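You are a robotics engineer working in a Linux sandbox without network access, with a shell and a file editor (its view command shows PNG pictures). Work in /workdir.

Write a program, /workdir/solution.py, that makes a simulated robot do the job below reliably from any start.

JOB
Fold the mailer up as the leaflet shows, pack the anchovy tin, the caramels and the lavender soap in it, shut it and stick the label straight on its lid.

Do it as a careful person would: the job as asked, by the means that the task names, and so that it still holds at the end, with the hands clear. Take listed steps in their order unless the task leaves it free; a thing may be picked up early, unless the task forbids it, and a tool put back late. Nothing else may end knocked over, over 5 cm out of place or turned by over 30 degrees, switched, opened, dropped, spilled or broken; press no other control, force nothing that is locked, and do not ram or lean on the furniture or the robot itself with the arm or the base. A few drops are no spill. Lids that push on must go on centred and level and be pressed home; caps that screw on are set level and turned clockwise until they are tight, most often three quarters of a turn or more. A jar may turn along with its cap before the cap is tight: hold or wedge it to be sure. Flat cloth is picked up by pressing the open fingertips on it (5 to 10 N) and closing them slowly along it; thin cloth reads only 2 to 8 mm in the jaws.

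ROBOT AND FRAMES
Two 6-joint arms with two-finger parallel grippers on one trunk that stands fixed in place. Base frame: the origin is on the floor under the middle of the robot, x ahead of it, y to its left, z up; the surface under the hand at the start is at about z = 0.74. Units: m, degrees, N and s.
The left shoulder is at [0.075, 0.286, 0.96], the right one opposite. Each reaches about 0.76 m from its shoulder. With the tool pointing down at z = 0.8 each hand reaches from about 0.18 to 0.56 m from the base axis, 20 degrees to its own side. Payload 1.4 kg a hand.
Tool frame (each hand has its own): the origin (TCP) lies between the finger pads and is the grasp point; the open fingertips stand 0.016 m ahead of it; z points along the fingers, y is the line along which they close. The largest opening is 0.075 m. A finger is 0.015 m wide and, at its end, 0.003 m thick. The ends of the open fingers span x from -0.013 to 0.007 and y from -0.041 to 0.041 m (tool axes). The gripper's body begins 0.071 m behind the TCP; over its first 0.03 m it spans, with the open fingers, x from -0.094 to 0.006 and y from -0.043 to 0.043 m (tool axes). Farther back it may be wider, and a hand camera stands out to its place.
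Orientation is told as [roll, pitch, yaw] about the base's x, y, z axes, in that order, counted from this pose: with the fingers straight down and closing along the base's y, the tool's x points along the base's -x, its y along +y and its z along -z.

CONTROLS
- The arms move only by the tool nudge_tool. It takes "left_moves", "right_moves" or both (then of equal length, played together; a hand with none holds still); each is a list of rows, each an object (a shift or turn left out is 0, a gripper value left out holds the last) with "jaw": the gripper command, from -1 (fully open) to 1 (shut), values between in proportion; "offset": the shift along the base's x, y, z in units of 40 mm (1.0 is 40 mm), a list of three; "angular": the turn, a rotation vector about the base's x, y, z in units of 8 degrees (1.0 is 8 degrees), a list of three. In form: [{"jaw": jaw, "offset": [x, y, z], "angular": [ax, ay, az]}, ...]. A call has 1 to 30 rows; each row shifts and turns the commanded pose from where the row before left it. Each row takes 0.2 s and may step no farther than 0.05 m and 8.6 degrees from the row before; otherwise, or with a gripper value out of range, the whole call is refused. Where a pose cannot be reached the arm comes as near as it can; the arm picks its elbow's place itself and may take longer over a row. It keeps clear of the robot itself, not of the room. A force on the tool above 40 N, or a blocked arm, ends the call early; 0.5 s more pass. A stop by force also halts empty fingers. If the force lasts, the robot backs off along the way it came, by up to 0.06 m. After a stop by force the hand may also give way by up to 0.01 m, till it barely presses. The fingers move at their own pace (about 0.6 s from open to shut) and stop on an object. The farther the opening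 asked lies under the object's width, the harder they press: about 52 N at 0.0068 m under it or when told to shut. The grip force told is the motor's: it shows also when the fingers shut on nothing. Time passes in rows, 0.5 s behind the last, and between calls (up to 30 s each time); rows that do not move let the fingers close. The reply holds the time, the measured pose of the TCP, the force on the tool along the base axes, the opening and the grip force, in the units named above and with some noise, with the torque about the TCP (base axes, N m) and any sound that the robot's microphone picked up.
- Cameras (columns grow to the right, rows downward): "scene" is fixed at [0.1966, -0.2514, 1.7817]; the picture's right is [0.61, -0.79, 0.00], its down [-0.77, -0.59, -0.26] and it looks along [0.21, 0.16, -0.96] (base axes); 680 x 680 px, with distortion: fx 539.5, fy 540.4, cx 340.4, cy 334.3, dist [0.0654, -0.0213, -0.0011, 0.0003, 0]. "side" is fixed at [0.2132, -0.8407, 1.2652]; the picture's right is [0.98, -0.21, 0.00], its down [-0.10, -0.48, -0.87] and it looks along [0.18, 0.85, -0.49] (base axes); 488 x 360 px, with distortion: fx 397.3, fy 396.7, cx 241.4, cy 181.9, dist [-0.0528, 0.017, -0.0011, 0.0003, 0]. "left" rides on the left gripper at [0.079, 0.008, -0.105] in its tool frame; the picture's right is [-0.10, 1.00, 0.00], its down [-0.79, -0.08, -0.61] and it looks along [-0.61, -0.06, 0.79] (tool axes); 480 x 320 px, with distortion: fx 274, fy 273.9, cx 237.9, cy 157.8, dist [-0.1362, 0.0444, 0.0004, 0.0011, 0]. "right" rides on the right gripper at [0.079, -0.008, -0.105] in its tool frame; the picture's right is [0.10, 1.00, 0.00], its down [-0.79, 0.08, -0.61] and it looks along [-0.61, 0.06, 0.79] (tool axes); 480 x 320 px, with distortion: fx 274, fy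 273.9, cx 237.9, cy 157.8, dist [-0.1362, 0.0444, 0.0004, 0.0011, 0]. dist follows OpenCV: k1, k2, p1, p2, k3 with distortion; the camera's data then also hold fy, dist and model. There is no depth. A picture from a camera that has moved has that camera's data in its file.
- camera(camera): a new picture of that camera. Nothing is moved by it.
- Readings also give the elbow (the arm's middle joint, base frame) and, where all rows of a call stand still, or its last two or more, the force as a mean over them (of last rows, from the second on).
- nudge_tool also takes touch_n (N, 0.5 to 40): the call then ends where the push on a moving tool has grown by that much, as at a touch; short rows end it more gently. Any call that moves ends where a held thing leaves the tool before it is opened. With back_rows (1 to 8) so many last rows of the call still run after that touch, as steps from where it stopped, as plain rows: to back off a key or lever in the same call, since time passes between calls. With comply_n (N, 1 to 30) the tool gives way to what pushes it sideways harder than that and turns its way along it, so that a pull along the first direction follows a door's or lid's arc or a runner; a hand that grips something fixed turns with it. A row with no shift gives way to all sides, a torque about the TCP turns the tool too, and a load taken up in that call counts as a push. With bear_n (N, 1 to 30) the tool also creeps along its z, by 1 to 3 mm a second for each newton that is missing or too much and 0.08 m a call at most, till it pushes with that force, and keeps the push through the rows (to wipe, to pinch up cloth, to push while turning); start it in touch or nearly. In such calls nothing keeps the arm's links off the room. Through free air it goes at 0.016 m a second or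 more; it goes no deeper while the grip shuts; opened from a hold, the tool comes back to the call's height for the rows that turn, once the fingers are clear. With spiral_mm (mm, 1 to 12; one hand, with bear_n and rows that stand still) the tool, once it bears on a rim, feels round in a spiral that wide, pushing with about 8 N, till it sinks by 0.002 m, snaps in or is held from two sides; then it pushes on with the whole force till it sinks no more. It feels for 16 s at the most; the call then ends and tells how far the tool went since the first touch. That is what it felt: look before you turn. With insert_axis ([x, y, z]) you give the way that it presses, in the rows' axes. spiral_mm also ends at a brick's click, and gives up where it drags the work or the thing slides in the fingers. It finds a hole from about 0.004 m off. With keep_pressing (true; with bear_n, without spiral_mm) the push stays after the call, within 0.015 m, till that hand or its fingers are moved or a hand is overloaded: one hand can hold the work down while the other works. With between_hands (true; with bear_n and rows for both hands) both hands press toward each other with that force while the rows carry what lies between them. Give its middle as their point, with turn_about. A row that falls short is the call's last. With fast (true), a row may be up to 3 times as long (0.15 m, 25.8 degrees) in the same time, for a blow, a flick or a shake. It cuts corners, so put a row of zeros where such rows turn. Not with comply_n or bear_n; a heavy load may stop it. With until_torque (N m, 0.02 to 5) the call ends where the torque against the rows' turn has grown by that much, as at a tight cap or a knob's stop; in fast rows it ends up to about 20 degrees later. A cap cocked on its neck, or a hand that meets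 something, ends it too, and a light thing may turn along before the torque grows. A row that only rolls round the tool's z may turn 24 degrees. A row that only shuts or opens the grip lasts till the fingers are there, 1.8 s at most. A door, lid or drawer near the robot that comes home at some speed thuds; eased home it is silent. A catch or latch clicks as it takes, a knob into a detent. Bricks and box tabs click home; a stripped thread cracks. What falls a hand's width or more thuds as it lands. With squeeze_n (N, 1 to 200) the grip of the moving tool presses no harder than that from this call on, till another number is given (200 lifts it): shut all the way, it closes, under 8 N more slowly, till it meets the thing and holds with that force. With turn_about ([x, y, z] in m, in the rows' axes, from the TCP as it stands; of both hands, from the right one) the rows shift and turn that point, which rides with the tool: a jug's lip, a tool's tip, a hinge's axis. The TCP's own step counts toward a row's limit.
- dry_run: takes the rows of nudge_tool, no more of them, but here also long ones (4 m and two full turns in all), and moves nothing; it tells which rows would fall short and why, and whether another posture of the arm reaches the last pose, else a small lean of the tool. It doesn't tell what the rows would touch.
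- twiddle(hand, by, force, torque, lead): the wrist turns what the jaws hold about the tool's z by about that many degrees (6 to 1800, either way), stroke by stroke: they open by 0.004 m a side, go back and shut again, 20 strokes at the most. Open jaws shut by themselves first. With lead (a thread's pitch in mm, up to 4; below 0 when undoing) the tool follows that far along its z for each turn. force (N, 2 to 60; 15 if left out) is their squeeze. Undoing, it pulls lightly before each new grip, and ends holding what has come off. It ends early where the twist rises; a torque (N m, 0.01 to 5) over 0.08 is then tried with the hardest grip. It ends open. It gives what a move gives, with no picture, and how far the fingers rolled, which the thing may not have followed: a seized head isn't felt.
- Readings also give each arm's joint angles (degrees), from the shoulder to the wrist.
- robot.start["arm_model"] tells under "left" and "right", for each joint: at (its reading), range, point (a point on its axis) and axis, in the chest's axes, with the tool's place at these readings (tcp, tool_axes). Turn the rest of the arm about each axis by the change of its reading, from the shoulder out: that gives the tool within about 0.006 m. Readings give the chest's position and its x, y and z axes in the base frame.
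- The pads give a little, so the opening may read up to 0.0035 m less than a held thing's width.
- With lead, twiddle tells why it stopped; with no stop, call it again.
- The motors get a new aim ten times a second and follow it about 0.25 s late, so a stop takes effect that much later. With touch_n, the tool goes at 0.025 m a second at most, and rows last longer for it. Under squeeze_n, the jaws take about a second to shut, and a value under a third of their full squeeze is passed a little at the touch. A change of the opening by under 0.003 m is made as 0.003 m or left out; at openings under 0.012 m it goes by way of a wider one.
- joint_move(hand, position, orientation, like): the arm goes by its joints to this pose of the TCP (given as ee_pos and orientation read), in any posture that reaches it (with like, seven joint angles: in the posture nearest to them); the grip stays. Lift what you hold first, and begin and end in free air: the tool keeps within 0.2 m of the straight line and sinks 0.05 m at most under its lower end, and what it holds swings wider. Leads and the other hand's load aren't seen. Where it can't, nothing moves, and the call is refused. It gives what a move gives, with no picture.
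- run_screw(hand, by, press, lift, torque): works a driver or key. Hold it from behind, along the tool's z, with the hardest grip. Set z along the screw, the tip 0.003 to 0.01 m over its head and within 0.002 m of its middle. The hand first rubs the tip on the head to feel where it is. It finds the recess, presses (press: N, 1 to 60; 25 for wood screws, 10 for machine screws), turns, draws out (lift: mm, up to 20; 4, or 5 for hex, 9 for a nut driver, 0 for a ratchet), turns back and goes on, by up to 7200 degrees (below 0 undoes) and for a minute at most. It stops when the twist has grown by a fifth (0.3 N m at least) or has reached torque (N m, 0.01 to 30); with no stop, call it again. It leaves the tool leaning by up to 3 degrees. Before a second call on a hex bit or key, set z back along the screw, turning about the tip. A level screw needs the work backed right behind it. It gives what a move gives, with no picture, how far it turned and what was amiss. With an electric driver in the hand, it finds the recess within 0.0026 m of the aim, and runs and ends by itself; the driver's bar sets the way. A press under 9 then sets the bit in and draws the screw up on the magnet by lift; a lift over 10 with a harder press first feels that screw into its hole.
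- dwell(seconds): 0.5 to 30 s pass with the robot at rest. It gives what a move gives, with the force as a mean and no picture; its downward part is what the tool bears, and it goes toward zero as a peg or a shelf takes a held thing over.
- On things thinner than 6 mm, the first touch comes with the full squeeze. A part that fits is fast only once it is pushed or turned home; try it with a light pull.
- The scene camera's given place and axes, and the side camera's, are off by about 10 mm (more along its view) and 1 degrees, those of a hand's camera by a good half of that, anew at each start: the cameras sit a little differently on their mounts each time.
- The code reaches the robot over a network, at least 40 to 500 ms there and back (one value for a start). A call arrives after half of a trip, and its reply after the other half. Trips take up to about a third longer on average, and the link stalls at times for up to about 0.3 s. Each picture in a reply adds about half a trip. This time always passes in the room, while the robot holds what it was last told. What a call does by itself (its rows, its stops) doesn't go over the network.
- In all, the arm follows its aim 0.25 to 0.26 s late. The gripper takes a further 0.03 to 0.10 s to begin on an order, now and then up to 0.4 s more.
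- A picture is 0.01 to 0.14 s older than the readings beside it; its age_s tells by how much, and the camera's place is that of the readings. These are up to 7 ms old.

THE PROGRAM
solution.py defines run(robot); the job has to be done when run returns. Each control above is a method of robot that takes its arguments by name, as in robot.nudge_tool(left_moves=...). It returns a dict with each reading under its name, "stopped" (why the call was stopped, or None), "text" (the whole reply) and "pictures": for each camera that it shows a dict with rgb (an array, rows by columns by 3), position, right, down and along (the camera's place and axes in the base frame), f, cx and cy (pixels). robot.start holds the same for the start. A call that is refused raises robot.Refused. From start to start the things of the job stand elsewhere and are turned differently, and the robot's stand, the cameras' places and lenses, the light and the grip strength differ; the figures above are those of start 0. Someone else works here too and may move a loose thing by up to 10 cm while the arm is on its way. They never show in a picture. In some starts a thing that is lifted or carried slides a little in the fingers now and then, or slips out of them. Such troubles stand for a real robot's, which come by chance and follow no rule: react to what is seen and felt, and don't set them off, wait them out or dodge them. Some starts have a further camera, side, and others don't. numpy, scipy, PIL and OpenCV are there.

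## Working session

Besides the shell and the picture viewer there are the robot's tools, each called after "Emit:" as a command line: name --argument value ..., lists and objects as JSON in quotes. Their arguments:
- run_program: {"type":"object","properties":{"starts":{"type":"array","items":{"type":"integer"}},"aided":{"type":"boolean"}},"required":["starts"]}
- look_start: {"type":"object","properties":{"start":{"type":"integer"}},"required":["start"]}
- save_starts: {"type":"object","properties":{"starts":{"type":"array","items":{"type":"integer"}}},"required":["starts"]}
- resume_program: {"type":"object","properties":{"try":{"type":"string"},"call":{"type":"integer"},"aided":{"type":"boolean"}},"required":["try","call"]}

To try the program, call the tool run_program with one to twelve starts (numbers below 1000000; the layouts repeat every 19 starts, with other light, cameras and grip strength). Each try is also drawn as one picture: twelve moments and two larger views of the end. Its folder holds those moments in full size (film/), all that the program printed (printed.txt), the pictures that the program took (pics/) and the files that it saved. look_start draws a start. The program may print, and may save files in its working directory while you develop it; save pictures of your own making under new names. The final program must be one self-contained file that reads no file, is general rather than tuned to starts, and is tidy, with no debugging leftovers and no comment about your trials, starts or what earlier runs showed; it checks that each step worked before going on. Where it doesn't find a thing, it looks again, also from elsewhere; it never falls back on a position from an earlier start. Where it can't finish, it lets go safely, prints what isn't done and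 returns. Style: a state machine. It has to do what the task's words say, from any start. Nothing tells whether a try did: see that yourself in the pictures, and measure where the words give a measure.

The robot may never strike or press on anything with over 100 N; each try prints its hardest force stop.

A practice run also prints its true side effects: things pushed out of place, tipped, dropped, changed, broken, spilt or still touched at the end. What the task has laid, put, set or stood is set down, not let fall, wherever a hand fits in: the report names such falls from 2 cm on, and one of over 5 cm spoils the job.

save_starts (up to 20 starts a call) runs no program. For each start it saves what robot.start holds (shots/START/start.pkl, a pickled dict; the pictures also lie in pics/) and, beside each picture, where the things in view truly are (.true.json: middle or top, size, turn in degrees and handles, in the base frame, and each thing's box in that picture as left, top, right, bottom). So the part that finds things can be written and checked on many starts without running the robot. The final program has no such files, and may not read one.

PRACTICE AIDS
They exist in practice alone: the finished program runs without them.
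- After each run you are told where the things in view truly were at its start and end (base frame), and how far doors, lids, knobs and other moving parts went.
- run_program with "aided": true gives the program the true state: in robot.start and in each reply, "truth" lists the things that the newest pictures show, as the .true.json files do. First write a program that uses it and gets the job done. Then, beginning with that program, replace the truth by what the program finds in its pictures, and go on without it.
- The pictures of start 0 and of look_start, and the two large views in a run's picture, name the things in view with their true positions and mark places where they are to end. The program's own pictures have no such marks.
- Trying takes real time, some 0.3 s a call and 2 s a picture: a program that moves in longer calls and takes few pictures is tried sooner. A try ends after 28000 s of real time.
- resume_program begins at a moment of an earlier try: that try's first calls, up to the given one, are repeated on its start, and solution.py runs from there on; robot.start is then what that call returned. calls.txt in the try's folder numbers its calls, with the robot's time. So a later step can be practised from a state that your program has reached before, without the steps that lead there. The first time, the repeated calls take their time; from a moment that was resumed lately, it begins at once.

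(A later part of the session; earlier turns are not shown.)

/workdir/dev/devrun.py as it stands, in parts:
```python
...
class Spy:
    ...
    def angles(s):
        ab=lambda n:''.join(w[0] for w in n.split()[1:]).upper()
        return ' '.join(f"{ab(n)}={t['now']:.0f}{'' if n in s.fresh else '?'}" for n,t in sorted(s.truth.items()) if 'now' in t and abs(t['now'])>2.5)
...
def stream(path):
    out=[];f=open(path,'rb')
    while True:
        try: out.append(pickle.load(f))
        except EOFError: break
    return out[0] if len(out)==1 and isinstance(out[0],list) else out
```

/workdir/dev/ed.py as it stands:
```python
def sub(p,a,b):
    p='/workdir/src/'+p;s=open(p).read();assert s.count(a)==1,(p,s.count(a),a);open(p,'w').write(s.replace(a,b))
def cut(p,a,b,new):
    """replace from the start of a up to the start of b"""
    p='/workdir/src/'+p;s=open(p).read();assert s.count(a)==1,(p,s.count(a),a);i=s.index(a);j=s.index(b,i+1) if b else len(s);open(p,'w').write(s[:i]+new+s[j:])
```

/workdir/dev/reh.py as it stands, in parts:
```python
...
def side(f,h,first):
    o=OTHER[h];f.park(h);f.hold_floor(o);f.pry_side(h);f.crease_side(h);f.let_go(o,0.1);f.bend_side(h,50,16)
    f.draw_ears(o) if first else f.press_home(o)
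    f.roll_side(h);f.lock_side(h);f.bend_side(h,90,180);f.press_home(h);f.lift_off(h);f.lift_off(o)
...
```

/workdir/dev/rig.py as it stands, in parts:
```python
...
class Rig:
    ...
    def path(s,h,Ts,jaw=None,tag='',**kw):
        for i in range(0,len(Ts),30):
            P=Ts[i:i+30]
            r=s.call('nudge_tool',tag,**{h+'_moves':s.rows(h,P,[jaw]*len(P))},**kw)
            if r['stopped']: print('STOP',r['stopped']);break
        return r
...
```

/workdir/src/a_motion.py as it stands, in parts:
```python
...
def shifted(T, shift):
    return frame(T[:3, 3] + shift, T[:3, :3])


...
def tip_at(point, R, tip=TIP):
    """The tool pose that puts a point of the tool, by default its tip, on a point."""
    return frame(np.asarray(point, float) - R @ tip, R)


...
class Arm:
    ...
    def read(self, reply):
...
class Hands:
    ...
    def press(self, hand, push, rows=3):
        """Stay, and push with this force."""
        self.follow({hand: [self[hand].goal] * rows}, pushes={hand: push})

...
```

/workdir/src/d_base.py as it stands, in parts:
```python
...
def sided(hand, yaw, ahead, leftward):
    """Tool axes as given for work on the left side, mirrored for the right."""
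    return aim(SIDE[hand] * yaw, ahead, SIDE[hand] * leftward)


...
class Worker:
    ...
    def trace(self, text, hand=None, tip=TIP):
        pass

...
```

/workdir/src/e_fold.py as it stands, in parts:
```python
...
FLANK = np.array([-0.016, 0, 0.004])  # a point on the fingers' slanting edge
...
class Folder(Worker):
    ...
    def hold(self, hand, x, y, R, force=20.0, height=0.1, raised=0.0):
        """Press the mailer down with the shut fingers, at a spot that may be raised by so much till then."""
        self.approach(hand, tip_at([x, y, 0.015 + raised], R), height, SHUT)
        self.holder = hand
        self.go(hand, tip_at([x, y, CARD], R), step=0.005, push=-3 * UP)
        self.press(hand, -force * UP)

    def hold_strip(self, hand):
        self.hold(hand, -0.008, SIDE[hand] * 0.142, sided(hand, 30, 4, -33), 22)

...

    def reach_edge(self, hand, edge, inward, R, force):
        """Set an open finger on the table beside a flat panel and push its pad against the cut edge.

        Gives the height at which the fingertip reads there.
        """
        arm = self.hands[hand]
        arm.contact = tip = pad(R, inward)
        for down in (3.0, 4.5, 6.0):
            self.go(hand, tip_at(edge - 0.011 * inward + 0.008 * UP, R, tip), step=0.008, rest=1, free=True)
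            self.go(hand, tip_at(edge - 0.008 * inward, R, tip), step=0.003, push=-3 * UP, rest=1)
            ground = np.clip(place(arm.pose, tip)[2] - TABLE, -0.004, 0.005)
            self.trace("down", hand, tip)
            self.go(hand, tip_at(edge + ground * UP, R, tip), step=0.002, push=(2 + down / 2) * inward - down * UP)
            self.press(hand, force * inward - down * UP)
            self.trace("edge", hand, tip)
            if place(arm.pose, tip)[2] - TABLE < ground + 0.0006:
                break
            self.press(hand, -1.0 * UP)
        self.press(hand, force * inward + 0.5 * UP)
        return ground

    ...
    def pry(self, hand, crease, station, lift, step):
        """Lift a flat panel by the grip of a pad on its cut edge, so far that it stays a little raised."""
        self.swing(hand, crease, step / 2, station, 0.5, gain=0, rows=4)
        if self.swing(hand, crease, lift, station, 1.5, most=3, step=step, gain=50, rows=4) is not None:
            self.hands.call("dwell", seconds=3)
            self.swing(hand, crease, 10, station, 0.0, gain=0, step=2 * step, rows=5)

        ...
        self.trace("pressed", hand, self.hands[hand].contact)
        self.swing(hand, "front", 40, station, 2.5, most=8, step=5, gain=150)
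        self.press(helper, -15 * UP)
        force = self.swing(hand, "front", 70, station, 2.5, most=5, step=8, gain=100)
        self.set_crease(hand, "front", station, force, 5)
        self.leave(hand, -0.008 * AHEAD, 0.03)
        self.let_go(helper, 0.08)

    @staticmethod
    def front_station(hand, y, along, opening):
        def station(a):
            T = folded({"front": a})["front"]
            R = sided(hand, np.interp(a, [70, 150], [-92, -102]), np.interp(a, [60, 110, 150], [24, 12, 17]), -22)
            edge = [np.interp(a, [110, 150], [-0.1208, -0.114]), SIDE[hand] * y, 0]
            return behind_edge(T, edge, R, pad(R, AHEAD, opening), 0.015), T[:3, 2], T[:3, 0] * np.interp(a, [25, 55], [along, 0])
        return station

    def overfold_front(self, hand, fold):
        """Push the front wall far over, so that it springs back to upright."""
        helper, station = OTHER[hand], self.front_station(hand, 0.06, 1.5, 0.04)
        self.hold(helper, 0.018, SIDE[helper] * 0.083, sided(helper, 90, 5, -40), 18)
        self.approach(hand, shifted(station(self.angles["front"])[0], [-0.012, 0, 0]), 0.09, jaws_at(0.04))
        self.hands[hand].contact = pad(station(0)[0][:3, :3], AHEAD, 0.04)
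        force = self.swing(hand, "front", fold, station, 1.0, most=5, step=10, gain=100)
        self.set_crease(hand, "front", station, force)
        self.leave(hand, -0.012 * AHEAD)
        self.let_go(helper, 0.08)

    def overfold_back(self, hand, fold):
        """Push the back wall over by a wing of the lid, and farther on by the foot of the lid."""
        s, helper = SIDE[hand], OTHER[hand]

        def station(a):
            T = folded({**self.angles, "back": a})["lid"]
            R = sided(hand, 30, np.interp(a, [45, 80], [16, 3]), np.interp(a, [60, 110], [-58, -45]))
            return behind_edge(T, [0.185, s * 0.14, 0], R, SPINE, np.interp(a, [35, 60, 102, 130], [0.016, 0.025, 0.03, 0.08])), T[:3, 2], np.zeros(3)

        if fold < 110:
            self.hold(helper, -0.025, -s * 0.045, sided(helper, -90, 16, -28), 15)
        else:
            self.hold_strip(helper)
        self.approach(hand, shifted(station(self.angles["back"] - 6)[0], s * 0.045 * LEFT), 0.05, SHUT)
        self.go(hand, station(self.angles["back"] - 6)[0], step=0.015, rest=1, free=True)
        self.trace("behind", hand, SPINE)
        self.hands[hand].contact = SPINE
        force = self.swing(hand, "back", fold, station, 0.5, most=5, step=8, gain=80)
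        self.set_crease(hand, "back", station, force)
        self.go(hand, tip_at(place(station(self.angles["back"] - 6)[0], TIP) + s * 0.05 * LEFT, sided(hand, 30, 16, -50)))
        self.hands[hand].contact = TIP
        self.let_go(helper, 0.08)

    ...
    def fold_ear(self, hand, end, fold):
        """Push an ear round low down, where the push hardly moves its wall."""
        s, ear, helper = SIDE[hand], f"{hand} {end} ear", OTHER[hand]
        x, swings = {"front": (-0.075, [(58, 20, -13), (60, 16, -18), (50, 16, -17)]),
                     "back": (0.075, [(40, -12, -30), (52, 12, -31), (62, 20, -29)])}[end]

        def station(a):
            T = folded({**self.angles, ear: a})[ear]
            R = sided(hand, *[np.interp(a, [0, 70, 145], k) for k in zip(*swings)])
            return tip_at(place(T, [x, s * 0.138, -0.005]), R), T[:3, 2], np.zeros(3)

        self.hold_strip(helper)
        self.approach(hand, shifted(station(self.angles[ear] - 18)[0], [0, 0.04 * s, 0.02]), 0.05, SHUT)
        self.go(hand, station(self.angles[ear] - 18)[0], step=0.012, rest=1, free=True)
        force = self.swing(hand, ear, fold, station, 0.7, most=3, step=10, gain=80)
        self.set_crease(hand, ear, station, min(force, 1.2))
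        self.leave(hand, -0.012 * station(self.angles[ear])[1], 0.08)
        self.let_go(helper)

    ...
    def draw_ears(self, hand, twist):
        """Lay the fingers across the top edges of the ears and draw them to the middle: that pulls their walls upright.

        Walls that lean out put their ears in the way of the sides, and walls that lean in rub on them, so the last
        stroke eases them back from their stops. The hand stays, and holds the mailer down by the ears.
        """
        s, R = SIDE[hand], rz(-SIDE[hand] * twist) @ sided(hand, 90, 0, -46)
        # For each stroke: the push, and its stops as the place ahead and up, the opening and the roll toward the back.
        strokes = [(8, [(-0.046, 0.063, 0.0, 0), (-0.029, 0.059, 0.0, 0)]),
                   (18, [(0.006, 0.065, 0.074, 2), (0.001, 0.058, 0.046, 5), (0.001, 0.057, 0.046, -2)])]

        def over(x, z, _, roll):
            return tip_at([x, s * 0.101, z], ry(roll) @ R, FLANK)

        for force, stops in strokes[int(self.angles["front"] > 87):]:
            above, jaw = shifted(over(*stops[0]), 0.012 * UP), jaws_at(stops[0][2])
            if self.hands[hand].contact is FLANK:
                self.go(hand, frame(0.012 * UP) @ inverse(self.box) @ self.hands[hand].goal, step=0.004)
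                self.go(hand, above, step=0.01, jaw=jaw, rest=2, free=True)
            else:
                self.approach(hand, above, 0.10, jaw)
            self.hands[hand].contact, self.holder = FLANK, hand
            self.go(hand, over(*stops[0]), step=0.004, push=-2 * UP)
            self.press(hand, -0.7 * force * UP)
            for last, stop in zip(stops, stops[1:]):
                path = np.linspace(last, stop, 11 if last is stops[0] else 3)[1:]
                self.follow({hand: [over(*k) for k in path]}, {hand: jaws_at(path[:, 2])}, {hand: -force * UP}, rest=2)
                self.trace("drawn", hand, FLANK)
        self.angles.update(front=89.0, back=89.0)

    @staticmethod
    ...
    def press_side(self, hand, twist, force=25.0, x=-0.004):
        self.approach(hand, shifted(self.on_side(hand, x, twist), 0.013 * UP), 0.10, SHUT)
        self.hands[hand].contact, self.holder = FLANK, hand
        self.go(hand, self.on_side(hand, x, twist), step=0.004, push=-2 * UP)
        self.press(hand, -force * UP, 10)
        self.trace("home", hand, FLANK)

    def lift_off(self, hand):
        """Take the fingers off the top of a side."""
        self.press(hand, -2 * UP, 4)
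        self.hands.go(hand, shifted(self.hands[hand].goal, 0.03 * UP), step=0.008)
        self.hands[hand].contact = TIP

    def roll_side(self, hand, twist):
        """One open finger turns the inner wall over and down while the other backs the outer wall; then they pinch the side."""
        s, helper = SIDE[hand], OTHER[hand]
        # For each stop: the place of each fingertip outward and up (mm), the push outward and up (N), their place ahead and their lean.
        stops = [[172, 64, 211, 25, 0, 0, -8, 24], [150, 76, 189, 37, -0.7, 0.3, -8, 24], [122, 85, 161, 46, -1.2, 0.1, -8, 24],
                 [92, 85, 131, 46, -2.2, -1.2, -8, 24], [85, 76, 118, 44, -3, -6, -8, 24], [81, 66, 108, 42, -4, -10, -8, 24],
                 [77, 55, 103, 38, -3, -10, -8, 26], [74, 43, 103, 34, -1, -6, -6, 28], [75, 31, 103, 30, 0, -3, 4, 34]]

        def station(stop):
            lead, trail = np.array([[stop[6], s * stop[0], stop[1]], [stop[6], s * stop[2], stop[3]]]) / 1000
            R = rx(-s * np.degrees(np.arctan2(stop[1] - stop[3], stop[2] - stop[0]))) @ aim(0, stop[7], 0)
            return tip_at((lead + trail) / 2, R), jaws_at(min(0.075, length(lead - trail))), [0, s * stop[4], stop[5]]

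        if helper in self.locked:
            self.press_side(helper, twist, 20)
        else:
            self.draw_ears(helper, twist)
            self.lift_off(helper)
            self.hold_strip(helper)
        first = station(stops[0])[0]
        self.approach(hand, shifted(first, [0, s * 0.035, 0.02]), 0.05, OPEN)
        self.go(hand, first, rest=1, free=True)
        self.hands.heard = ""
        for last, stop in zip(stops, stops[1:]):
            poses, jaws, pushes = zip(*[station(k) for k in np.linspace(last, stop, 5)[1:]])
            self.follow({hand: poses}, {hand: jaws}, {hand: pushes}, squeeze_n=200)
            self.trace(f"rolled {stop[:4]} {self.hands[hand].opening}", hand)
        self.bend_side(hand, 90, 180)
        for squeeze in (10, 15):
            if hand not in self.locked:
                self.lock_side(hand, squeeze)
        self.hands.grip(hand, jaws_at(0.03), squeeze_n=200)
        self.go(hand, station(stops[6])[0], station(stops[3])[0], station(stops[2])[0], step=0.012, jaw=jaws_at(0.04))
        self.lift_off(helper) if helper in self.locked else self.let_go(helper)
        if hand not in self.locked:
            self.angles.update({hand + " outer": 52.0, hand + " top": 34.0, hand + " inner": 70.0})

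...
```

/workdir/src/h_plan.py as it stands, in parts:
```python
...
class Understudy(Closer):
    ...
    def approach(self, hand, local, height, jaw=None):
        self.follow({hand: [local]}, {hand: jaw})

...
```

```bash
cd /workdir; cat > dev/wl.py <<'E'
"""true wall and ear angles at the start of each step: wl.py RUN"""
import glob,sys,re
sys.path.insert(0,'/workdir/dev')
from devrun import stream
N={'F':'front wall','B':'back wall','rf':'right front ear','lf':'left front ear','rb':'right back ear','lb':'left back ear'}
for d in sorted(glob.glob(f'/workdir/runs/{sys.argv[1]}*')):
    steps={int(m[1]):m[2] for m in re.finditer(r'\[(\d+)\] == (.*?) \(',open(d+'/trace.txt').read())}
    cur={};out=[];last={};mx={}
    for l in stream(d+'/log.pkl'):
        if not isinstance(l,dict) or 'r' not in l: continue
        for t in l['r'].get('truth',[]):
            for k,v in N.items():
                if t['name']=='mailer '+v: cur[k]=t['now'];mx[k]=max(mx.get(k,0),t['now'])
        if l['n'] in steps:
            ch=' '.join(f"{k}{v:.0f}"+(f"^{mx[k]:.0f}" if mx[k]>100 else '') for k,v in cur.items() if abs(v-last.get(k,0))>1.5);last.update({k:v for k,v in cur.items() if abs(v-last.get(k,0))>1.5});mx={k:0 for k in mx}
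            nm=''.join(w[0] for w in steps[l['n']].split() if w not in('the','in','up','and'))
            out.append(f"{ch} >{nm}")
            if 'roll' in steps[l['n']] and len(sys.argv)<3: break
    print(d.split('/')[-1],' '.join(out))
E
python dev/wl.py 077
```

```text
077_start0  >cfbw B6 >cfbw
077_start1  >cfbw  >cfbw  >cfbw
077_start11  >cfbw B32 F47 >rbw B47^100 >sbw lb-4 rb-4 >sfw B84 F86^146 lf-12 rf-12 >frfe F82 rf84^142 >flfe F80 lf86^145 >frbe B76 rb83^141 >flbe lb82^139 B74 >rrs  >rrs
077_start13  >cfbw  >cfbw B32 F47 >rbw B47^100 >sbw B50 rb-7 lb-7 >sfw B85 F85^144 rf-9 lf-9 >frfe F81 rf84^142 >flfe lf86^144 >frbe B78 rb81^138 >flbe B77 lb83^140 >rrs  >rrs
077_start2  >cfbw B33 F38 >rbw B53^101 >sbw lb-8 rb-8 >sfw rf-10 B85 lf-10 F86^145 >frfe rf83^141 B79 F82 >flfe lf85^144 F80 >frbe B76 rb84^142 >flbe lb83^140 >rrs  >rrs
077_start3  >cfbw  >cfbw
077_start4  >cfbw  >cfbw  >cfbw
077_start5  >cfbw F38 B33 >rbw B53^101 >sbw rb-8 lb-8 >sfw lf-11 F86^145 rf-11 B85 >frfe F82 rf83^140 >flfe lf84^142 >frbe rb83^140 B75 >flbe lb84^142 >rrs  >rrs
077_start6  >cfbw F40 B33 >rbw B47 >sbw lb-6 B53 rb-6 >sfw lf-7 rf-7 F85^143 B84 >frfe rf82^139 F80 >flfe lf84^142 >frbe B79 rb79^134 >flbe lb85^144 B74 >rrs  >rrs
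077_start7  >cfbw F43 B32 >rbw B53^101 >sbw lb-7 rb-7 >sfw lf-6 F85^143 B85 rf-6 >frfe F80 B80 rf84^141 >flfe lf86^144 >frbe B78 rb82^139 >flbe lb82^138 B75 >rrs  >rrs
077_start8  >cfbw B2 >cfbw F36 B32 >rbw B53^101 >sbw rb-4 lb-4 >sfw lf-9 rf-9 F85^144 B84 >frfe rf84^142 F81 >flfe lf83^140 B79 >frbe rb82^139 B75 >flbe lb81^137 >rrs  >rrs
077_start9  >cfbw F41 B32 >rbw B52 >sbw B87 rb-12 lb-12 >sfw F86^145 rf-10 lf-10 >frfe F81 rf83^140 >flfe lf86^144 >frbe B78 rb82^139 >flbe lb84^142 >rrs  >rrs
```

```bash
cd /workdir; python - <<'E'
import sys; sys.path.insert(0,'dev')
from ed import *
cut('e_fold.py','    def hold_strip(self, hand):','    def reach_edge(','''    @staticmethod
    def on_side(hand, x, twist):
        """The pose in which the shut fingers lie on top of a finished side."""
        return tip_at([x, SIDE[hand] * 0.092, 0.067], rz(-SIDE[hand] * twist) @ sided(hand, 90, 0, -43), FLANK)

    def hold_side(self, hand, twist=8.0):
        """Hold the mailer down by a side: on the flat strip, or on the top once it is rolled."""
        if hand not in self.locked:
            return self.hold(hand, -0.008, SIDE[hand] * 0.142, sided(hand, 30, 4, -33), 22)
        self.approach(hand, shifted(self.on_side(hand, -0.004, twist), 0.013 * UP), 0.10, SHUT)
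        self.hands[hand].contact, self.holder = FLANK, hand
        self.go(hand, self.on_side(hand, -0.004, twist), step=0.004, push=-2 * UP)
        self.press(hand, -20 * UP, 10)

    def let_go(self, hand, height=0.1):
        """Ease the push, lift the fingers off, and draw them back along their length if their tips were pressing."""
        arm = self.hands[hand]
        self.press(hand, -2 * UP, 4)
        if arm.contact is FLANK:
            self.hands.go(hand, shifted(arm.goal, 0.03 * UP), step=0.008)
            arm.contact = TIP
            return
        here = arm.pose
        back = -here[:3, 2] / max(0.5, -here[2, 2])
        self.hands.go(hand, shifted(here, 0.012 * UP), step=0.006)
        self.hands.go(hand, shifted(here, 0.012 * UP + (height - 0.012) * back))

''')
cut('e_fold.py','''    @staticmethod
    def on_side(hand, x, twist):
        """The pose in which the shut fingers lie on top of a finished side."""
        return tip_at([x, SIDE[hand] * 0.092, 0.067], rz(-SIDE[hand] * twist) @ sided(hand, 90, 0, -43), FLANK)

    def press_side''','    def roll_side(','')
sub('e_fold.py','''        if helper in self.locked:
            self.press_side(helper, twist, 20)
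        else:
            self.draw_ears(helper, twist)
            self.lift_off(helper)
            self.hold_strip(helper)
''','''        if helper not in self.locked:
            self.draw_ears(helper, twist)
        self.hold_side(helper, twist)
''')
sub('e_fold.py','self.lift_off(helper) if helper in self.locked else self.let_go(helper)','self.let_go(helper)')
sub('e_fold.py','''
        Walls that lean out put their ears in the way of the sides, and walls that lean in rub on them, so the last
        stroke eases them back from their stops. The hand stays, and holds the mailer down by the ears.
''','''
        Walls that lean out put their ears in the way of the sides.
''')
sub('e_fold.py','''        self.angles.update(front=89.0, back=89.0)
''','''        self.angles.update(front=87.0, back=86.0)
        self.let_go(hand)
''')
E
sed -i 's/self.hold_strip(/self.hold_side(/' src/*.py; grep -n "press_side\|lift_off\|hold_side\|on_side" src/*.py; cat src/g_lid.py
```

```text
src/e_fold.py:35:    def on_side(hand, x, twist):
src/e_fold.py:39:    def hold_side(self, hand, twist=8.0):
src/e_fold.py:43:        self.approach(hand, shifted(self.on_side(hand, -0.004, twist), 0.013 * UP), 0.10, SHUT)
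src/e_fold.py:45:        self.go(hand, self.on_side(hand, -0.004, twist), step=0.004, push=-2 * UP)
src/e_fold.py:221:            self.hold_side(helper)
src/e_fold.py:245:        self.hold_side(helper)
src/e_fold.py:369:        self.hold_side(helper, twist)
src/g_lid.py:29:        self.press_side(helper, 14, 18, -0.015)
src/g_lid.py:36:        self.lift_off(helper)
src/g_lid.py:51:        self.press_side("left", 14, 20, -0.015)
src/g_lid.py:64:        self.lift_off("left")
src/h_plan.py:169:            poses, point = [self.on_side(hand, -0.005, twist) for twist in (14, 28, 0, 42, -14)], FLANK


# ---------------------------------------------------------------- the lid and the label

LID_TOP = 0.0657
LABEL_PLACE = frame([0.0, -0.02, LID_TOP])  # as the leaflet shows it from above


def across(tilt, lean=30.0):
    """Axes of the right tool with its jaws across the lid's edge."""
    return aim(0, tilt, 0) @ DOWN @ aim(90, 0, lean)


class Closer(Packer):
    """The moves that shut the mailer and label it."""

    peeled = labelled = False

    def fold_wing(self, hand, fold):
        s, wing, helper = SIDE[hand], hand + " wing", OTHER[hand]
        swings = [(48, -6, -32), (46, -2, -31), (40, 39, -30)]

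        def station(a):
            lid = self.angles["lid"] + np.interp(a, [0, 18, 45, 90, 155], [0, 11, 8, 2, -5])
            T = folded({**self.angles, wing: a, "lid": lid})[wing]
            R = sided(hand, *[np.interp(a, [0, 75, 155], k) for k in zip(*swings)])
            return tip_at(place(T, [0.176, s * 0.129, -0.005]), R), T[:3, 2], np.zeros(3)

        self.press_side(helper, 14, 18, -0.015)
        self.approach(hand, shifted(station(self.angles[wing] - 18)[0], [0, 0.04 * s, 0.01]), 0.12, SHUT)
        self.go(hand, station(self.angles[wing] - 18)[0], step=0.012, rest=1, free=True)
        self.hands.settle(hand)
        force = self.swing(hand, wing, fold, station, 2.0, most=4.5, step=10, gain=100)
        self.set_crease(hand, wing, station, min(force, 1.5))
        self.leave(hand, -0.012 * station(self.angles[wing])[1], 0.06)
        self.lift_off(helper)

    def crease_tuck(self, fold):
        """Pinch the tuck flap and turn it forward about its crease, while the lid is bent back."""
        def pinched(lid, tuck, depth=0.25):
            T = folded({**self.angles, "lid": lid, "tuck": tuck})["tuck"]
            return tip_at(place(T, [depth, 0.0, CARD / 2]), across(self.angles["back"] - 90 + lid + tuck, 34))

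        def bend(*stops):
            for last, stop in zip(stops, stops[1:]):
                marks = np.linspace(last, stop, 7)[1:]
                self.angles.update(lid=stop[0], tuck=stop[1])
                self.follow({"right": [pinched(*m[:2]) for m in marks]}, pushes={"right": [m[2] * AHEAD for m in marks]})
                self.trace(f"bent {stop}", "right")

        self.press_side("left", 14, 20, -0.015)
        self.approach("right", shifted(pinched(self.angles["lid"], self.angles["tuck"], 0.257), -0.1 * LEFT), 0.15, jaws_at(0.04))
        lid, tuck = self.angles["lid"], self.angles["tuck"]
        self.go("right", pinched(lid, tuck), step=0.012, rest=1, free=True)
        self.hands.settle("right")
        self.hands.grip("right", SHUT, squeeze_n=30)
        self.trace(f"pinched {self.hands['right'].opening}", "right")
        bend((lid, tuck, 0), *[stop for stop in ((-3, 28, 2.2), (-10, 66, 3.0)) if stop[1] > tuck + 10], (-22, fold, 3.4))
        self.hands.call("dwell", seconds=8)
        self.folds["tuck"] = fold
        bend((-22, fold, 3.4), (-8, 78, 1.2), (2, 58, -0.5))
        self.hands.grip("right", jaws_at(0.03), squeeze_n=200)
        self.go("right", pinched(0, 58, 0.305), step=0.015)
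        self.lift_off("left")

    def shut_lid(self, tuck):
        """Lead the open right fingertips, one on the tuck flap and one behind the lid.

        The flap is bent no farther than it takes to get it in: its spring holds the lid shut.
        """
        # For each stop: the angles of the lid and the flap; how far (mm) from their crease the one tip lies on the
        # flap, and the other down the lid and off it; and the push (N) down the lid and into it.
        stops = [[0, 44, 38, -26, 16, 0, 0], [2, 63, 36, -14, 16, 1.2, 0], [6, 80, 35, -2, 14, 2.8, -0.3], [9, 96, 34, 12, 7, 3.7, -0.5],
                 [12, tuck - 8, 34, 22, 0, 4, -0.3], [30, tuck - 6, 34, 24, 0, 3.6, 2.0], [45, tuck - 5, 34, 26, 0, 2.8, 2.2],
                 [56, tuck, 34, 27, 0, 2.5, 2.2], [69, tuck, 33, 27, 0, 2, 2.4], [73, 75, 27, 26, 0, 0.5, 3],
                 [81, 25, 22, 25, 0, 0, 3.5], [91, -8, 22, 24, 0, 0, 7]]

        def station(stop):
            panels = folded({**self.angles, "lid": stop[0], "tuck": stop[1]})
            lead = place(panels["tuck"], [0.2368 + stop[2] / 1000, 0.015, 0])
            trail = place(panels["lid"], [0.2368 - stop[3] / 1000, 0.015, -stop[4] / 1000])
            R = across(np.degrees(np.arctan2(trail[2] - lead[2], trail[0] - lead[0])))
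            return tip_at((lead + trail) / 2, R), jaws_at(length(lead - trail)), panels["lid"][:3, :3] @ [-stop[5], 0, stop[6]]

        first, jaw, _ = station(stops[0])
        self.approach("right", first, 0.205, jaw)
        self.hands.settle("right")
        for last, stop in zip(stops, stops[1:]):
            poses, jaws, pushes = zip(*[station(k) for k in np.linspace(last, stop, 5)[1:]])
            self.angles.update(lid=stop[0], tuck=max(stop[1], 90))
            self.follow({"right": poses}, {"right": jaws}, {"right": pushes}, squeeze_n=20)
            self.trace(f"forked {stop[:5]} {self.hands['right'].opening}", "right")
        self.hands.call("dwell", seconds=15)
        self.let_go("right", 0.05)

    def at_feeder(self, tilt, lean):
        """Poses before the free end of the label, on the way to it, on it, and as it comes off."""
        return [self.sight.pose("feeder") @ tip_at([x, 0, z], across(tilt + more, lean))
                for x, z, more in ((-0.075, 0.078, 0), (-0.06, 0.076, 0), (-0.032, 0.073, 0), (-0.034, 0.095, 0), (-0.03, 0.125, 0), (-0.03, 0.165, 5))]

    def label_grip(self):
        """The tilt and the lean with which the right hand has room at the feeder."""
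        if not self.peeled:
            router = Router(self.hands, "right", self.solids("feeder", *GOODS), 0.03)
            self.pinch = max(((tilt, lean) for tilt in (50, 45, 56, 40, 35) for lean in (-15, -30, 0, -45, 15)),
                             key=lambda way: min(0.015, router.room(self.at_feeder(*way)).min()))
        return self.pinch

    def peel_label(self, tilt, lean):
        """Pinch the free end of the label and draw it off the feeder."""
        aimed = self.at_feeder(tilt, lean)[0]
        self.travel("right", aimed, 0.11, jaws_at(0.03))
        self.take_views(["right", "scene"])
        seen, poses = self.locate("feeder", 0.001), self.at_feeder(tilt, lean)
        if not seen or length((poses[0] - aimed)[:3, 3]) > 0.012:
            raise Moved("the label feeder has moved")
        self.hands.go("right", *poses[1:3], step=0.006, rest=1, free=True)
        self.hands.settle("right")
        self.hands.grip("right", SHUT, squeeze_n=20)
        self.trace(f"pinched {self.hands['right'].opening}", "right")
        self.hands.go("right", *poses[3:], step=0.005, rest=1)
        self.take_views()
        self.trace(f"peeled {agreement(self.fit(['feeder'], {})[2], 'feeder')}", "right")
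        self.peeled = True
        self.loads["right"] = place(inverse(tip_at([0, 0, 0], across(90, lean))), [[x, y, 0] for x in (0.03, 0.07) for y in (-0.04, 0.04)])

    def lay_label(self, lean):
        """Set the far edge of the label on the lid, and lower the rest about it."""
        def arc(a):
            return LABEL_PLACE @ tip_at([0.048 - 0.073 * np.cos(np.radians(a)), 0, 0.073 * np.sin(np.radians(a))], across(55, lean))

        self.approach("right", shifted(arc(42), 0.025 * UP), 0.16)
        self.go("right", shifted(arc(42), 0.008 * UP), step=0.008, rest=1, free=True)
        self.hands.settle("right")
        self.follow({"right": [arc(a) for a in np.linspace(42, 22, 8)]}, rest=1)
        self.follow({"right": [arc(a) for a in np.linspace(22, 3, 8)]}, pushes={"right": -1.5 * UP}, rest=1)
        self.loads.pop("right", None)
        self.go("right", shifted(arc(3), [0.004, 0, 0.006]), step=0.002, jaw=jaws_at(0.014), squeeze_n=200, rest=2)
        self.go("right", shifted(arc(3), [-0.012, 0, 0.008]), step=0.002, rest=2)
        self.go("right", shifted(arc(3), [-0.035, 0, 0.012]), step=0.003, rest=2)

    def dab_label(self, where=LABEL_PLACE):
        """Press the label on all over with the open fingertips, from its far edge to its near one."""
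        def at(x, z):
            return where @ tip_at([x, 0, z], aim(0, 12, 0), SPINE)

        self.approach("right", at(0.036, 0.03), 0.11, jaws_at(0.022))
        for opening in (0.022, 0.066):
            self.go("right", at(0.036, 0.012), jaw=jaws_at(opening), rest=2)
            for x in np.linspace(0.039, -0.041, 8):
                self.follow({"right": [at(x, z) for z in (0.008, 0.003, 0, 0, 0, 0, 0.002, 0.008)]},
                            pushes={"right": [-force * UP for force in (0, 0, 3, 8, 8, 8, 0, 0)]})
        self.go("right", at(-0.041, 0.055))

    def find_label(self):
        """The local pose of the label, if it lies on the lid."""
        self.look(0.002)
        self.sight.suppose("label", self.box @ LABEL_PLACE)
        where = inverse(self.box) @ self.sight.pose("label") if self.locate("label", 0.004) else None
        del self.sight.heights["label"]
        return where if where is not None and length(where[:2, 3]) < 0.06 else None

    def stick_label(self, tilt, lean):
        where = self.find_label() if self.peeled and "right" not in self.loads else None
        if where is None:
            if "right" not in self.loads:
                self.peel_label(tilt, lean)
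            self.lay_label(lean)
            self.go("right", LABEL_PLACE @ tip_at([-0.06, 0, 0.06], across(30, lean)), rest=1, free=True)
            where = self.find_label()
        self.expect(where is not None, "the label isn't on the lid")
        self.dab_label(frame(where[:3, 3], rz(wrap(heading(where), 90))))
        self.labelled = True
```

```bash
cd /workdir; for s in 0 8 13; do echo "## $s"; awk '/== crease/{c++} c>=1 && c<=1' runs/077_start$s/trace.txt | cut -c1-135 | grep -v "locate\|scan\|room" | head -42; done
```

```text
## 0
  [188] == crease the front and back walls ('left',)
  [193] SEE mailer  379 87 y-0.3 err -19 0 0.7 0.2s
  [198] SEE mailer  379 88 y-0.3 err -19 1 0.7 0.2s
  [203] down l [-132.6   39.1   -0.6] miss [ 3.8 -3.1  0.6] felt [ 0.2 -0.2 -2.2]
  [205] edge l [-115.3   38.9    0.2] miss [-5.5 -2.9 -0.9] felt [ 7.4 -1.  -4. ]
  [208] down l [-132.2   37.8   -0.4] miss [ 3.4 -1.8  0.4] felt [ 0.3 -0.1 -2.6]
  [210] edge l [-115.5   39.3    0.3] miss [-5.3 -3.3 -0.7] felt [ 7.4 -1.  -5.5]
  [213] down l [-135.1   40.2   -0.4] miss [ 6.3 -4.2  0.4] felt [ 0.6 -0.4 -3.3]
  [215] edge l [-129.2   42.6   -0.5] miss [ 8.4 -6.6  0. ] felt [ 9.3 -1.2 -8.7]
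  [217] swing 4 force 0.5 l [-113.    40.3    8.9] miss [-7.5 -4.3  1.7] felt [ 6.5 -0.8  2.5]
  [218] swing 10 force 1.5 l [-110.4   40.3   30.1] miss [-7.7 -4.3  2. ] felt [ 6.3 -0.5  3.3]
  [219] swing 17 force 1.5 l [-106.    40.3   49.9] miss [-7.1 -4.3  3.2] felt [ 6.1 -0.4  3.4]
  [220] swing 24 force 1.6 l [-99.   40.5  70. ] miss [-6.6 -4.5  3.5] felt [ 6.  -0.4  2. ]
  [221] swing 31 force 1.6 l [-89.6  40.3  89.4] miss [-6.1 -4.3  3.3] felt [ 6.1 -0.6  0.4]
  [222] swing 38 force 1.6 l [-38.1  26.4 116.3] miss [-45.5   9.6  -5.8] felt [ 0.4  0.6 -0.4]
  [226] search mailer 0.47
  [226] SEE mailer  381 88 y-0.7 err -20 0 0.3 B=41(4) 1.7s
  [226] search mailer 0.47
  [226] SEE mailer  381 88 y-0.7 err -20 0 0.3 B=41(4) 1.8s
  [226] search mailer 0.49
  [226] SEE mailer  381 88 y-0.7 err -20 0 0.3 F=36(0) B=41(4) 2.2s
  [230] swing 46 force 1.0 l [-47.1  24.2 121.5] miss [-12.2   4.7  -6.2] felt [-1.3  0.8  1.3]
  [231] swing 53 force 0.3 l [-37.5  27.1 131.1] miss [-6.6  1.8 -2.5] felt [-1.1  0.5  1.1]
  [232] swing 59 force 0.0 l [-23.1  27.2 141.1] miss [-4.3  1.7 -1. ] felt [-1.3  0.7  1.2]
  [233] swing 66 force 0.0 l [ -6.8  28.2 149.7] miss [-3.   0.7 -0.3] felt [-1.2  0.6  1.2]
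  [234] swing 72 force 0.0 l [  9.9  28.  157.7] miss [-2.7  0.8 -1.4] felt [-0.8  0.4  0.4]
  [235] held l [ 10.4  28.2 157. ] miss [-3.2  0.6 -0.8] felt [-0.8  0.3  0.5]
  [241] tipped l [-117.    33.     2.7] miss [ 4.2 -4.2  1.2] felt [ 1.9 -1.6 -3.9]
  [242] pressed l [-88.8  22.2  20.6] miss [-22.8   8.3 -12. ] felt [ 3.3 -1.7 -5. ]
  [243] swing 24 force 2.5 l [-80.2  19.3  28. ] miss [-29.9  11.2 -15.4] felt [ 0.5 -0.3 -0.9]
  [244] swing 28 force 0.0 l [-90.7  25.8  23.1] miss [-17.5   4.8  -6.6] felt [-1.6  0.9  1.9]
  [245] swing 32 force 0.0 l [-93.4  27.4  24.8] miss [-12.8   3.1  -4.5] felt [-1.8  1.2  2.5]
  [246] swing 36 force 0.0 l [-93.   27.9  27.8] miss [-10.9   2.7  -3.8] felt [-1.2  0.7  1.5]
  [247] swing 40 force 0.0 l [-92.3  27.8  30. ] miss [-9.   2.7 -2.6] felt [-1.6  1.   2.8]
  [249] swing 48 force 2.5 l [-74.1  21.6  45.2] miss [-21.7   8.9 -11.8] felt [-0.8  0.7  1.8]
  [250] swing 55 force 0.1 l [-84.7  27.2  41.4] miss [-5.   3.4 -2.8] felt [-0.6  0.4  0.3]
  [251] swing 62 force 0.0 l [-78.1  27.2  45.5] miss [-4.9  3.4 -2.7] felt [-0.6  0.4  0.4]
  [252] swing 70 force 0.0 l [-72.7  29.   46.6] miss [-4.   1.5 -0.8] felt [-1.6  1.   2.4]
  [253] held l [-73.4  29.3  47.2] miss [-3.3  1.3 -1.3] felt [-0.3  0.1  0.4]
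  [268] search mailer 0.79
  [268] SEE mailer UNSEEN 381 88 y-0.7 err -22 2 0.3 F=40 2.8s
  [268] SEE mailer  383 88 y-0.4 err -20 2 0.6 F=16 B=-0 0.3s
## 8
  [137] == crease the front and back walls ('right',)
  [142] SEE mailer  384 4 y-5.2 err -17 1 -0.2 0.3s
  [147] SEE mailer  384 3 y-5.2 err -17 0 -0.2 0.2s
  [152] down r [-131.4  -39.     0.6] miss [ 2.6  3.  -0.6] felt [ 0.3  0.4 -3.7]
  [154] edge r [-117.6  -40.4    1. ] miss [-3.2  4.4 -0.4] felt [ 7.6  1.1 -4.6]
  [156] swing 4 force 0.5 r [-117.   -40.4    4.3] miss [-3.5  4.4  7.3] felt [ 7.  -0.1  4.1]
  [157] swing 10 force 1.5 r [-115.4  -40.5   25.7] miss [-2.7  4.5  7.4] felt [ 7.1 -0.3  4.4]
  [158] swing 10 force 1.8 r [-115.   -40.6   27.2] miss [-3.1  4.6  5.9] felt [7.3 0.2 3.2]
  [159] swing 17 force 2.1 r [-110.8  -40.9   46.2] miss [-2.3  4.9  7.9] felt [7.4 0.1 3.6]
  [160] swing 17 force 2.4 r [-110.4  -41.    47.8] miss [-2.7  5.   6.4] felt [7.5 0.3 2.9]
  [161] swing 24 force 2.7 r [-95.2 -38.6  68.9] miss [-10.3   2.6   5.5] felt [6.3 0.4 2. ]
  [162] swing 31 force 2.8 r [-46.2 -26.   94.1] miss [-49.5 -10.   -0.4] felt [-0.6 -1.1  3.2]
  [166] search mailer 0.62
  [166] SEE mailer  384 3 y-5.0 err -17 -0 -0.0 B=21(1) 2.2s
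  [166] search mailer 0.70
  [166] SEE mailer  384 3 y-5.0 err -17 -0 0.0 B=20(1) 3.0s
  [166] search mailer 0.69
  [166] SEE mailer  384 3 y-5.0 err -17 -0 0.0 B=20(1) LI=20 RFE=-16(-0) 2.5s
  [170] swing 26 force 1.0 r [-82.2 -22.4  66.8] miss [-13.6  -6.5  -2.1] felt [-1.3 -1.6  2.2]
  [171] swing 34 force 0.6 r [-75.6 -26.1  84.6] miss [-8.4 -2.8  0.9] felt [-1.2 -1.3  1.9]
  [172] swing 41 force 0.4 r [-64.6 -24.7 102.3] miss [-4.9 -4.2  2.2] felt [-0.9 -1.3  1.7]
  [173] swing 49 force 0.3 r [-49.4 -24.3 119.5] miss [-3.2 -4.6  2. ] felt [-1.2 -1.5  2.2]
  [174] swing 57 force 0.3 r [-30.9 -24.  139.7] miss [-2.8 -4.9 -3.7] felt [-0.3 -0.7 -0.5]
  [175] swing 64 force 0.1 r [-10.8 -25.8 149.9] miss [-2.1 -3.1 -1.9] felt [-0.5 -0.6  0.1]
  [176] swing 72 force 0.0 r [  8.9 -24.8 158.6] miss [-1.7 -4.1 -2.4] felt [-0.2 -0.5 -0.4]
  [177] held r [  8.9 -25.4 158.8] miss [-1.7 -3.4 -2.6] felt [-0.1 -0.4 -0.4]
  [183] tipped r [-113.1  -29.8    5.4] miss [ 0.2  0.9 -1.5] felt [ 1.2  1.4 -3.5]
  [184] pressed r [-95.6 -25.2  14.7] miss [-16.   -5.4  -6.2] felt [ 1.5  0.6 -2. ]
  [185] swing 24 force 2.5 r [-88.5 -22.3  19.9] miss [-21.6  -8.2  -7.3] felt [ 0.1 -0.2  0.3]
  [186] swing 28 force 0.2 r [-95.6 -28.5  16.3] miss [-12.6  -2.    0.2] felt [-0.8 -0.7  1.1]
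  [187] swing 32 force 0.0 r [-98.1 -30.2  18.3] miss [-8.1 -0.3  2. ] felt [-0.5 -0.7  0.5]
  [188] swing 36 force 0.0 r [-98.8 -31.3  20.6] miss [-5.1  0.7  3.3] felt [-0.7 -1.   1.6]
  [189] swing 40 force 0.0 r [-97.1 -31.   24. ] miss [-4.2  0.4  3.5] felt [-1.4 -1.5  3.8]
  [191] swing 48 force 2.5 r [-82.7 -20.8  38.1] miss [-13.2  -9.7  -4.8] felt [-0.3 -1.3  2.9]
  [192] swing 55 force 1.2 r [-81.7 -25.3  38.8] miss [-8.  -5.2 -0.2] felt [-1.  -1.   1.8]
  [193] swing 62 force 0.5 r [-79.3 -26.3  41.3] miss [-3.6 -4.2  1.6] felt [-0.5 -0.8  0.6]
  [194] swing 70 force 0.3 r [-73.3 -25.5  47.5] miss [-3.3 -5.1 -1.6] felt [-0.  -0.4 -0.7]
  [195] held r [-73.6 -25.4  48.1] miss [-3.1 -5.1 -2.3] felt [ 0.3 -0.  -0.9]
  [210] search mailer 0.83
  [210] SEE mailer UNSEEN 384 3 y-5.0 err -16 -1 0.0 F=40 B=42 LI=20(-0) RFE=-16(0) 2.8s
  [210] SEE mailer  383 4 y-5.1 err -17 -0 -0.1 F=3 B=0 LI=19(-0) RFE=-16(0) 0.4s
  [210] SEE mailer  384 4 y-5.2 err -16 0 -0.2 LI=2(-0) RFE=1(0) 0.3s
## 13
  [211] == crease the front and back walls ('right',)
  [218] SEE mailer  377 48 y69.5 err -7 0 -0.5 0.4s
  [218] SEE mailer  377 48 y69.5 err -7 -0 -0.5 0.3s
  [218] SEE feeder  575 -142 y0.9 err -8 0 -0.1 0.1s
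  [218] SEE anchovy tin  357 455 y149.7 err -4 -2 -0.3 0.1s
  [218] SEE caramels  489 482 y134.5 err -4 -2 -0.5 0.1s
  [218] SEE lavender soap  333 -408 y135.9 err -9 -3 -0.1 0.1s
--- snapshot at call 218
  [218] station for 2 steps, worth 21
  [218] to [360.  30.] 24 in 15
  [225] SEE mailer  378 48 y69.5 err -6 -0 -0.5 0.2s
  [227] lags [-3.8  0.7 -4.9  1.8]
  [228] lags [-0.8  0.8 -3.9  1.4]
  [229] lags [-2.1  1.  -1.   0.5]
  [235] SEE mailer  368 77 y64.3 err -6 -1 0.3 0.2s
  [244] SEE mailer  368 77 y64.2 err -6 -1 0.2 0.2s
  [246] lags [-5.4 -0.2 -3.3  0.4]
  [247] lags [ 0.2  0.1 -2.   0.4]
  [253] search mailer 1.02
  [253] SEE mailer  363 93 y52.6 err -6 -1 -0.4 1.7s
  [262] SEE mailer  363 93 y52.6 err -6 -1 -0.4 0.2s
  [264] lags [-3.7  0.3 -2.5 -0.4]
  [265] lags [-2.7 -0.5 -0.7 -0.9]
  [271] search mailer 1.06
  [271] SEE mailer  363 47 y45.3 err -6 -1 0.3 1.8s
  [280] SEE mailer  363 47 y45.2 err -6 -1 0.2 0.2s
  [282] lags [-7.7  1.8 -1.3  4.3]
  [283] lags [-2.8  0.2 -1.8  2.8]
  [284] lags [-3.  -0.  -1.5  3.2]
  [285] lags [-3.   0.1 -1.5  3.1]
  [292] search mailer 1.10
  [292] SEE mailer  362 35 y37.0 err -7 -1 0.0 1.9s
  [301] SEE mailer  362 35 y37.0 err -7 -1 0.0 0.2s
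  [303] lags [-6.2  1.8 -1.6  3.2]
  [304] lags [-3.4  1.1 -2.   1.8]
  [305] lags [-3.6  1.  -1.6  2.2]
  [306] lags [-1.8  1.  -1.6  2.2]
  [312] SEE mailer  363 30 y32.1 err -7 -1 0.1 0.3s
```

```bash
cd /workdir; python - <<'E'
import sys; sys.path.insert(0,'dev')
from ed import *
sub('g_lid.py','self.press_side(helper, 14, 18, -0.015)','self.hold_side(helper, 14, -0.015)')
sub('g_lid.py','self.press_side("left", 14, 20, -0.015)','self.hold_side("left", 14, -0.015)')
sub('e_fold.py','def hold_side(self, hand, twist=8.0):','def hold_side(self, hand, twist=8.0, x=-0.004):')
sub('e_fold.py','shifted(self.on_side(hand, -0.004, twist), 0.013 * UP)','shifted(self.on_side(hand, x, twist), 0.013 * UP)')
sub('e_fold.py','self.go(hand, self.on_side(hand, -0.004, twist)','self.go(hand, self.on_side(hand, x, twist)')
E
sed -i 's/self.lift_off(/self.let_go(/' src/*.py
cat > dev/pry.py <<'E'
"""tip against the true front edge while prying: pry.py RUN"""
import glob,sys,re,numpy as np
sys.path.insert(0,'/workdir/dev')
from devrun import stream
for d in sorted(glob.glob(f'/workdir/runs/{sys.argv[1]}*')):
    rows={};on=False
    for l in open(d+'/trace.txt'):
        if '== ' in l: on='crease the front' in l
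        m=re.match(r'\s*\[(\d+)\] (edge|swing (\d+) force (\S+)) (\w) \[(.*?)\].*felt \[(.*?)\]',l)
        if on and m and (m[2]=='edge' or pr): rows[int(m[1])]=(m[3] or 'E',m[4],np.array(m[6].split(),float),np.array(m[7].split(),float));pr=True
        if 'SEE' in l: pr=False
    out=[]
    for l in stream(d+'/log.pkl'):
        if isinstance(l,dict) and l.get('n') in rows and 'r' in l:
            tr={t['name']:t.get('now') for t in l['r'].get('truth',[])};B=tr.get('mailer back wall');F=tr.get('mailer front wall',0)
            if B is None: continue
            k,f,p,fe=rows[l['n']];a=np.radians(B);u=np.array([-np.cos(a),np.sin(a)]);n=np.array([np.sin(a),np.cos(a)]);r=p[[0,2]]-[59,1.4]
            out.append(f"{k}:B{B:.0f}F{F:.0f} n{r@n+1.4-61.8*np.sin(np.radians(F)):.1f} r{r@u:.0f}"+(f" t{l['r']['clock']-t0:.0f}" if k!='E' else ''))
            if k=='E': t0=l['r']['clock']
        if isinstance(l,dict) and l.get('n',0)>max(rows,default=0): break
    print(d.split('/')[-1][4:],' | '.join(out))
E
python dev/pry.py 077
```

```text
start0 E:B-0F-0 n0.2 r174 | E:B0F-0 n0.3 r174 | E:B0F-0 n-0.5 r188 | 4:B2F0 n1.5 r172 t3 | 10:B8F3 n2.3 r172 t4 | 17:B14F6 n3.3 r172 t5 | 24:B20F7 n4.4 r172 t7 | 31:B27F7 n5.5 r172 t8 | 38:B4F0 n109.4 r104 t10 | E:B4F-0 n-11.3 r172 | E:B4F-0 n-10.6 r172 | 4:B7F-0 n-9.5 r171 t2 | 10:B14F0 n-8.0 r169 t4 | 17:B20F2 n-6.5 r169 t5 | 24:B26F4 n-5.5 r168 t7 | 31:B32F6 n-3.9 r168 t8 | 38:B39F6 n-3.5 r167 t10 | 29:B36F5 n-12.6 r157 t15
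start1 
start11 E:B-0F-0 n1.0 r177 | E:B-0F-0 n0.8 r177 | 4:B2F-0 n1.3 r177 t3 | 10:B8F3 n1.5 r177 t4 | 17:B14F6 n1.8 r176 t6 | 24:B20F7 n2.5 r176 t7 | 31:B28F7 n2.7 r177 t9 | 38:B36F7 n3.0 r176 t11 | 29:B26F4 n2.5 r177 t16 | 19:B19F3 n1.6 r177 t18 | 10:B11F0 n1.4 r177 t20
start13 E:B-0F-0 n0.3 r175 | 4:B2F0 n1.1 r175 t3 | 10:B8F3 n1.3 r175 t4 | 17:B13F6 n1.9 r175 t6 | 24:B20F7 n2.9 r175 t7 | 31:B26F7 n3.7 r175 t8 | 38:B35F7 n4.6 r175 t10 | 29:B25F5 n3.3 r175 t15 | 19:B18F3 n2.4 r175 t17 | 10:B11F0 n1.4 r175 t19
start2 E:B-0F0 n2.2 r177 | 4:B2F0 n2.4 r176 t3 | 10:B8F3 n2.8 r177 t4 | 17:B14F6 n2.8 r176 t6 | 24:B20F7 n3.5 r176 t7 | 31:B27F7 n3.6 r177 t9 | 38:B36F7 n4.2 r177 t10 | 29:B26F5 n3.8 r177 t16 | 19:B18F3 n3.0 r177 t18 | 10:B10F0 n2.7 r176 t19
start3 E:B-0F-0 n0.5 r176 | E:B-0F-0 n-0.2 r192 | E:B0F-0 n0.6 r176 | E:B0F-0 n0.5 r176 | E:B0F-0 n0.1 r181
start4 E:B-0F0 n0.4 r177 | E:B-0F0 n0.5 r177 | E:B-0F0 n0.4 r177
start5 E:B-0F0 n1.1 r177 | 4:B2F0 n1.5 r177 t3 | 10:B8F3 n2.1 r177 t4 | 17:B13F6 n2.5 r176 t6 | 24:B20F7 n3.4 r177 t8 | 31:B27F7 n3.7 r177 t9 | 38:B34F7 n4.1 r177 t11 | 29:B26F5 n3.8 r177 t16 | 19:B18F3 n2.9 r176 t18 | 10:B10F0 n2.1 r176 t20
start6 E:B-0F0 n-0.9 r175 | 4:B1F0 n0.1 r175 t3 | 10:B6F2 n0.5 r175 t4 | 10:B7F2 n0.6 r174 t5 | 10:B7F3 n0.8 r174 t6 | 17:B12F5 n1.3 r174 t8 | 17:B13F6 n1.4 r174 t9 | 24:B19F7 n2.2 r174 t10 | 31:B28F7 n3.2 r174 t12 | 38:B35F7 n4.1 r174 t13 | 29:B23F4 n3.0 r174 t19 | 19:B17F2 n1.8 r173 t20 | 10:B11F0 n0.9 r173 t22
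start7 E:B-0F0 n-0.3 r175 | 4:B0F0 n0.4 r175 t3 | 10:B7F2 n0.9 r174 t5 | 10:B7F2 n1.0 r174 t6 | 10:B8F3 n1.0 r175 t8 | 17:B12F5 n1.5 r174 t9 | 17:B13F5 n1.8 r174 t10 | 24:B19F7 n2.4 r174 t12 | 31:B25F7 n3.3 r174 t14 | 38:B34F7 n4.5 r174 t16 | 29:B25F5 n3.1 r174 t21 | 19:B18F3 n2.4 r174 t23 | 10:B10F0 n1.4 r173 t25
start8 E:B-0F0 n1.0 r177 | 4:B1F0 n1.8 r176 t3 | 10:B7F2 n2.3 r176 t4 | 10:B7F3 n2.4 r176 t5 | 17:B13F5 n2.3 r175 t6 | 17:B13F6 n2.9 r175 t8 | 24:B1F0 n66.9 r155 t9 | 31:B1F0 n92.1 r107 t10 | E:B2F0 n-5.5 r176 | 4:B4F0 n-4.6 r175 t3 | 10:B10F2 n-3.9 r175 t4 | 17:B16F5 n-3.4 r174 t6 | 24:B22F6 n-2.7 r174 t7 | 31:B30F6 n-1.7 r173 t8 | 38:B41F6 n-6.1 r167 t10 | 29:B39F5 n-17.8 r152 t15
start9 E:B-0F-0 n1.7 r177 | 4:B3F0 n2.4 r176 t2 | 10:B9F3 n2.7 r176 t4 | 17:B14F6 n3.1 r176 t5 | 24:B21F7 n3.7 r176 t7 | 31:B28F7 n4.5 r177 t8 | 38:B35F7 n4.6 r177 t10 | 29:B26F5 n3.9 r176 t15 | 19:B18F3 n2.9 r176 t16 | 10:B10F0 n2.5 r176 t18
```

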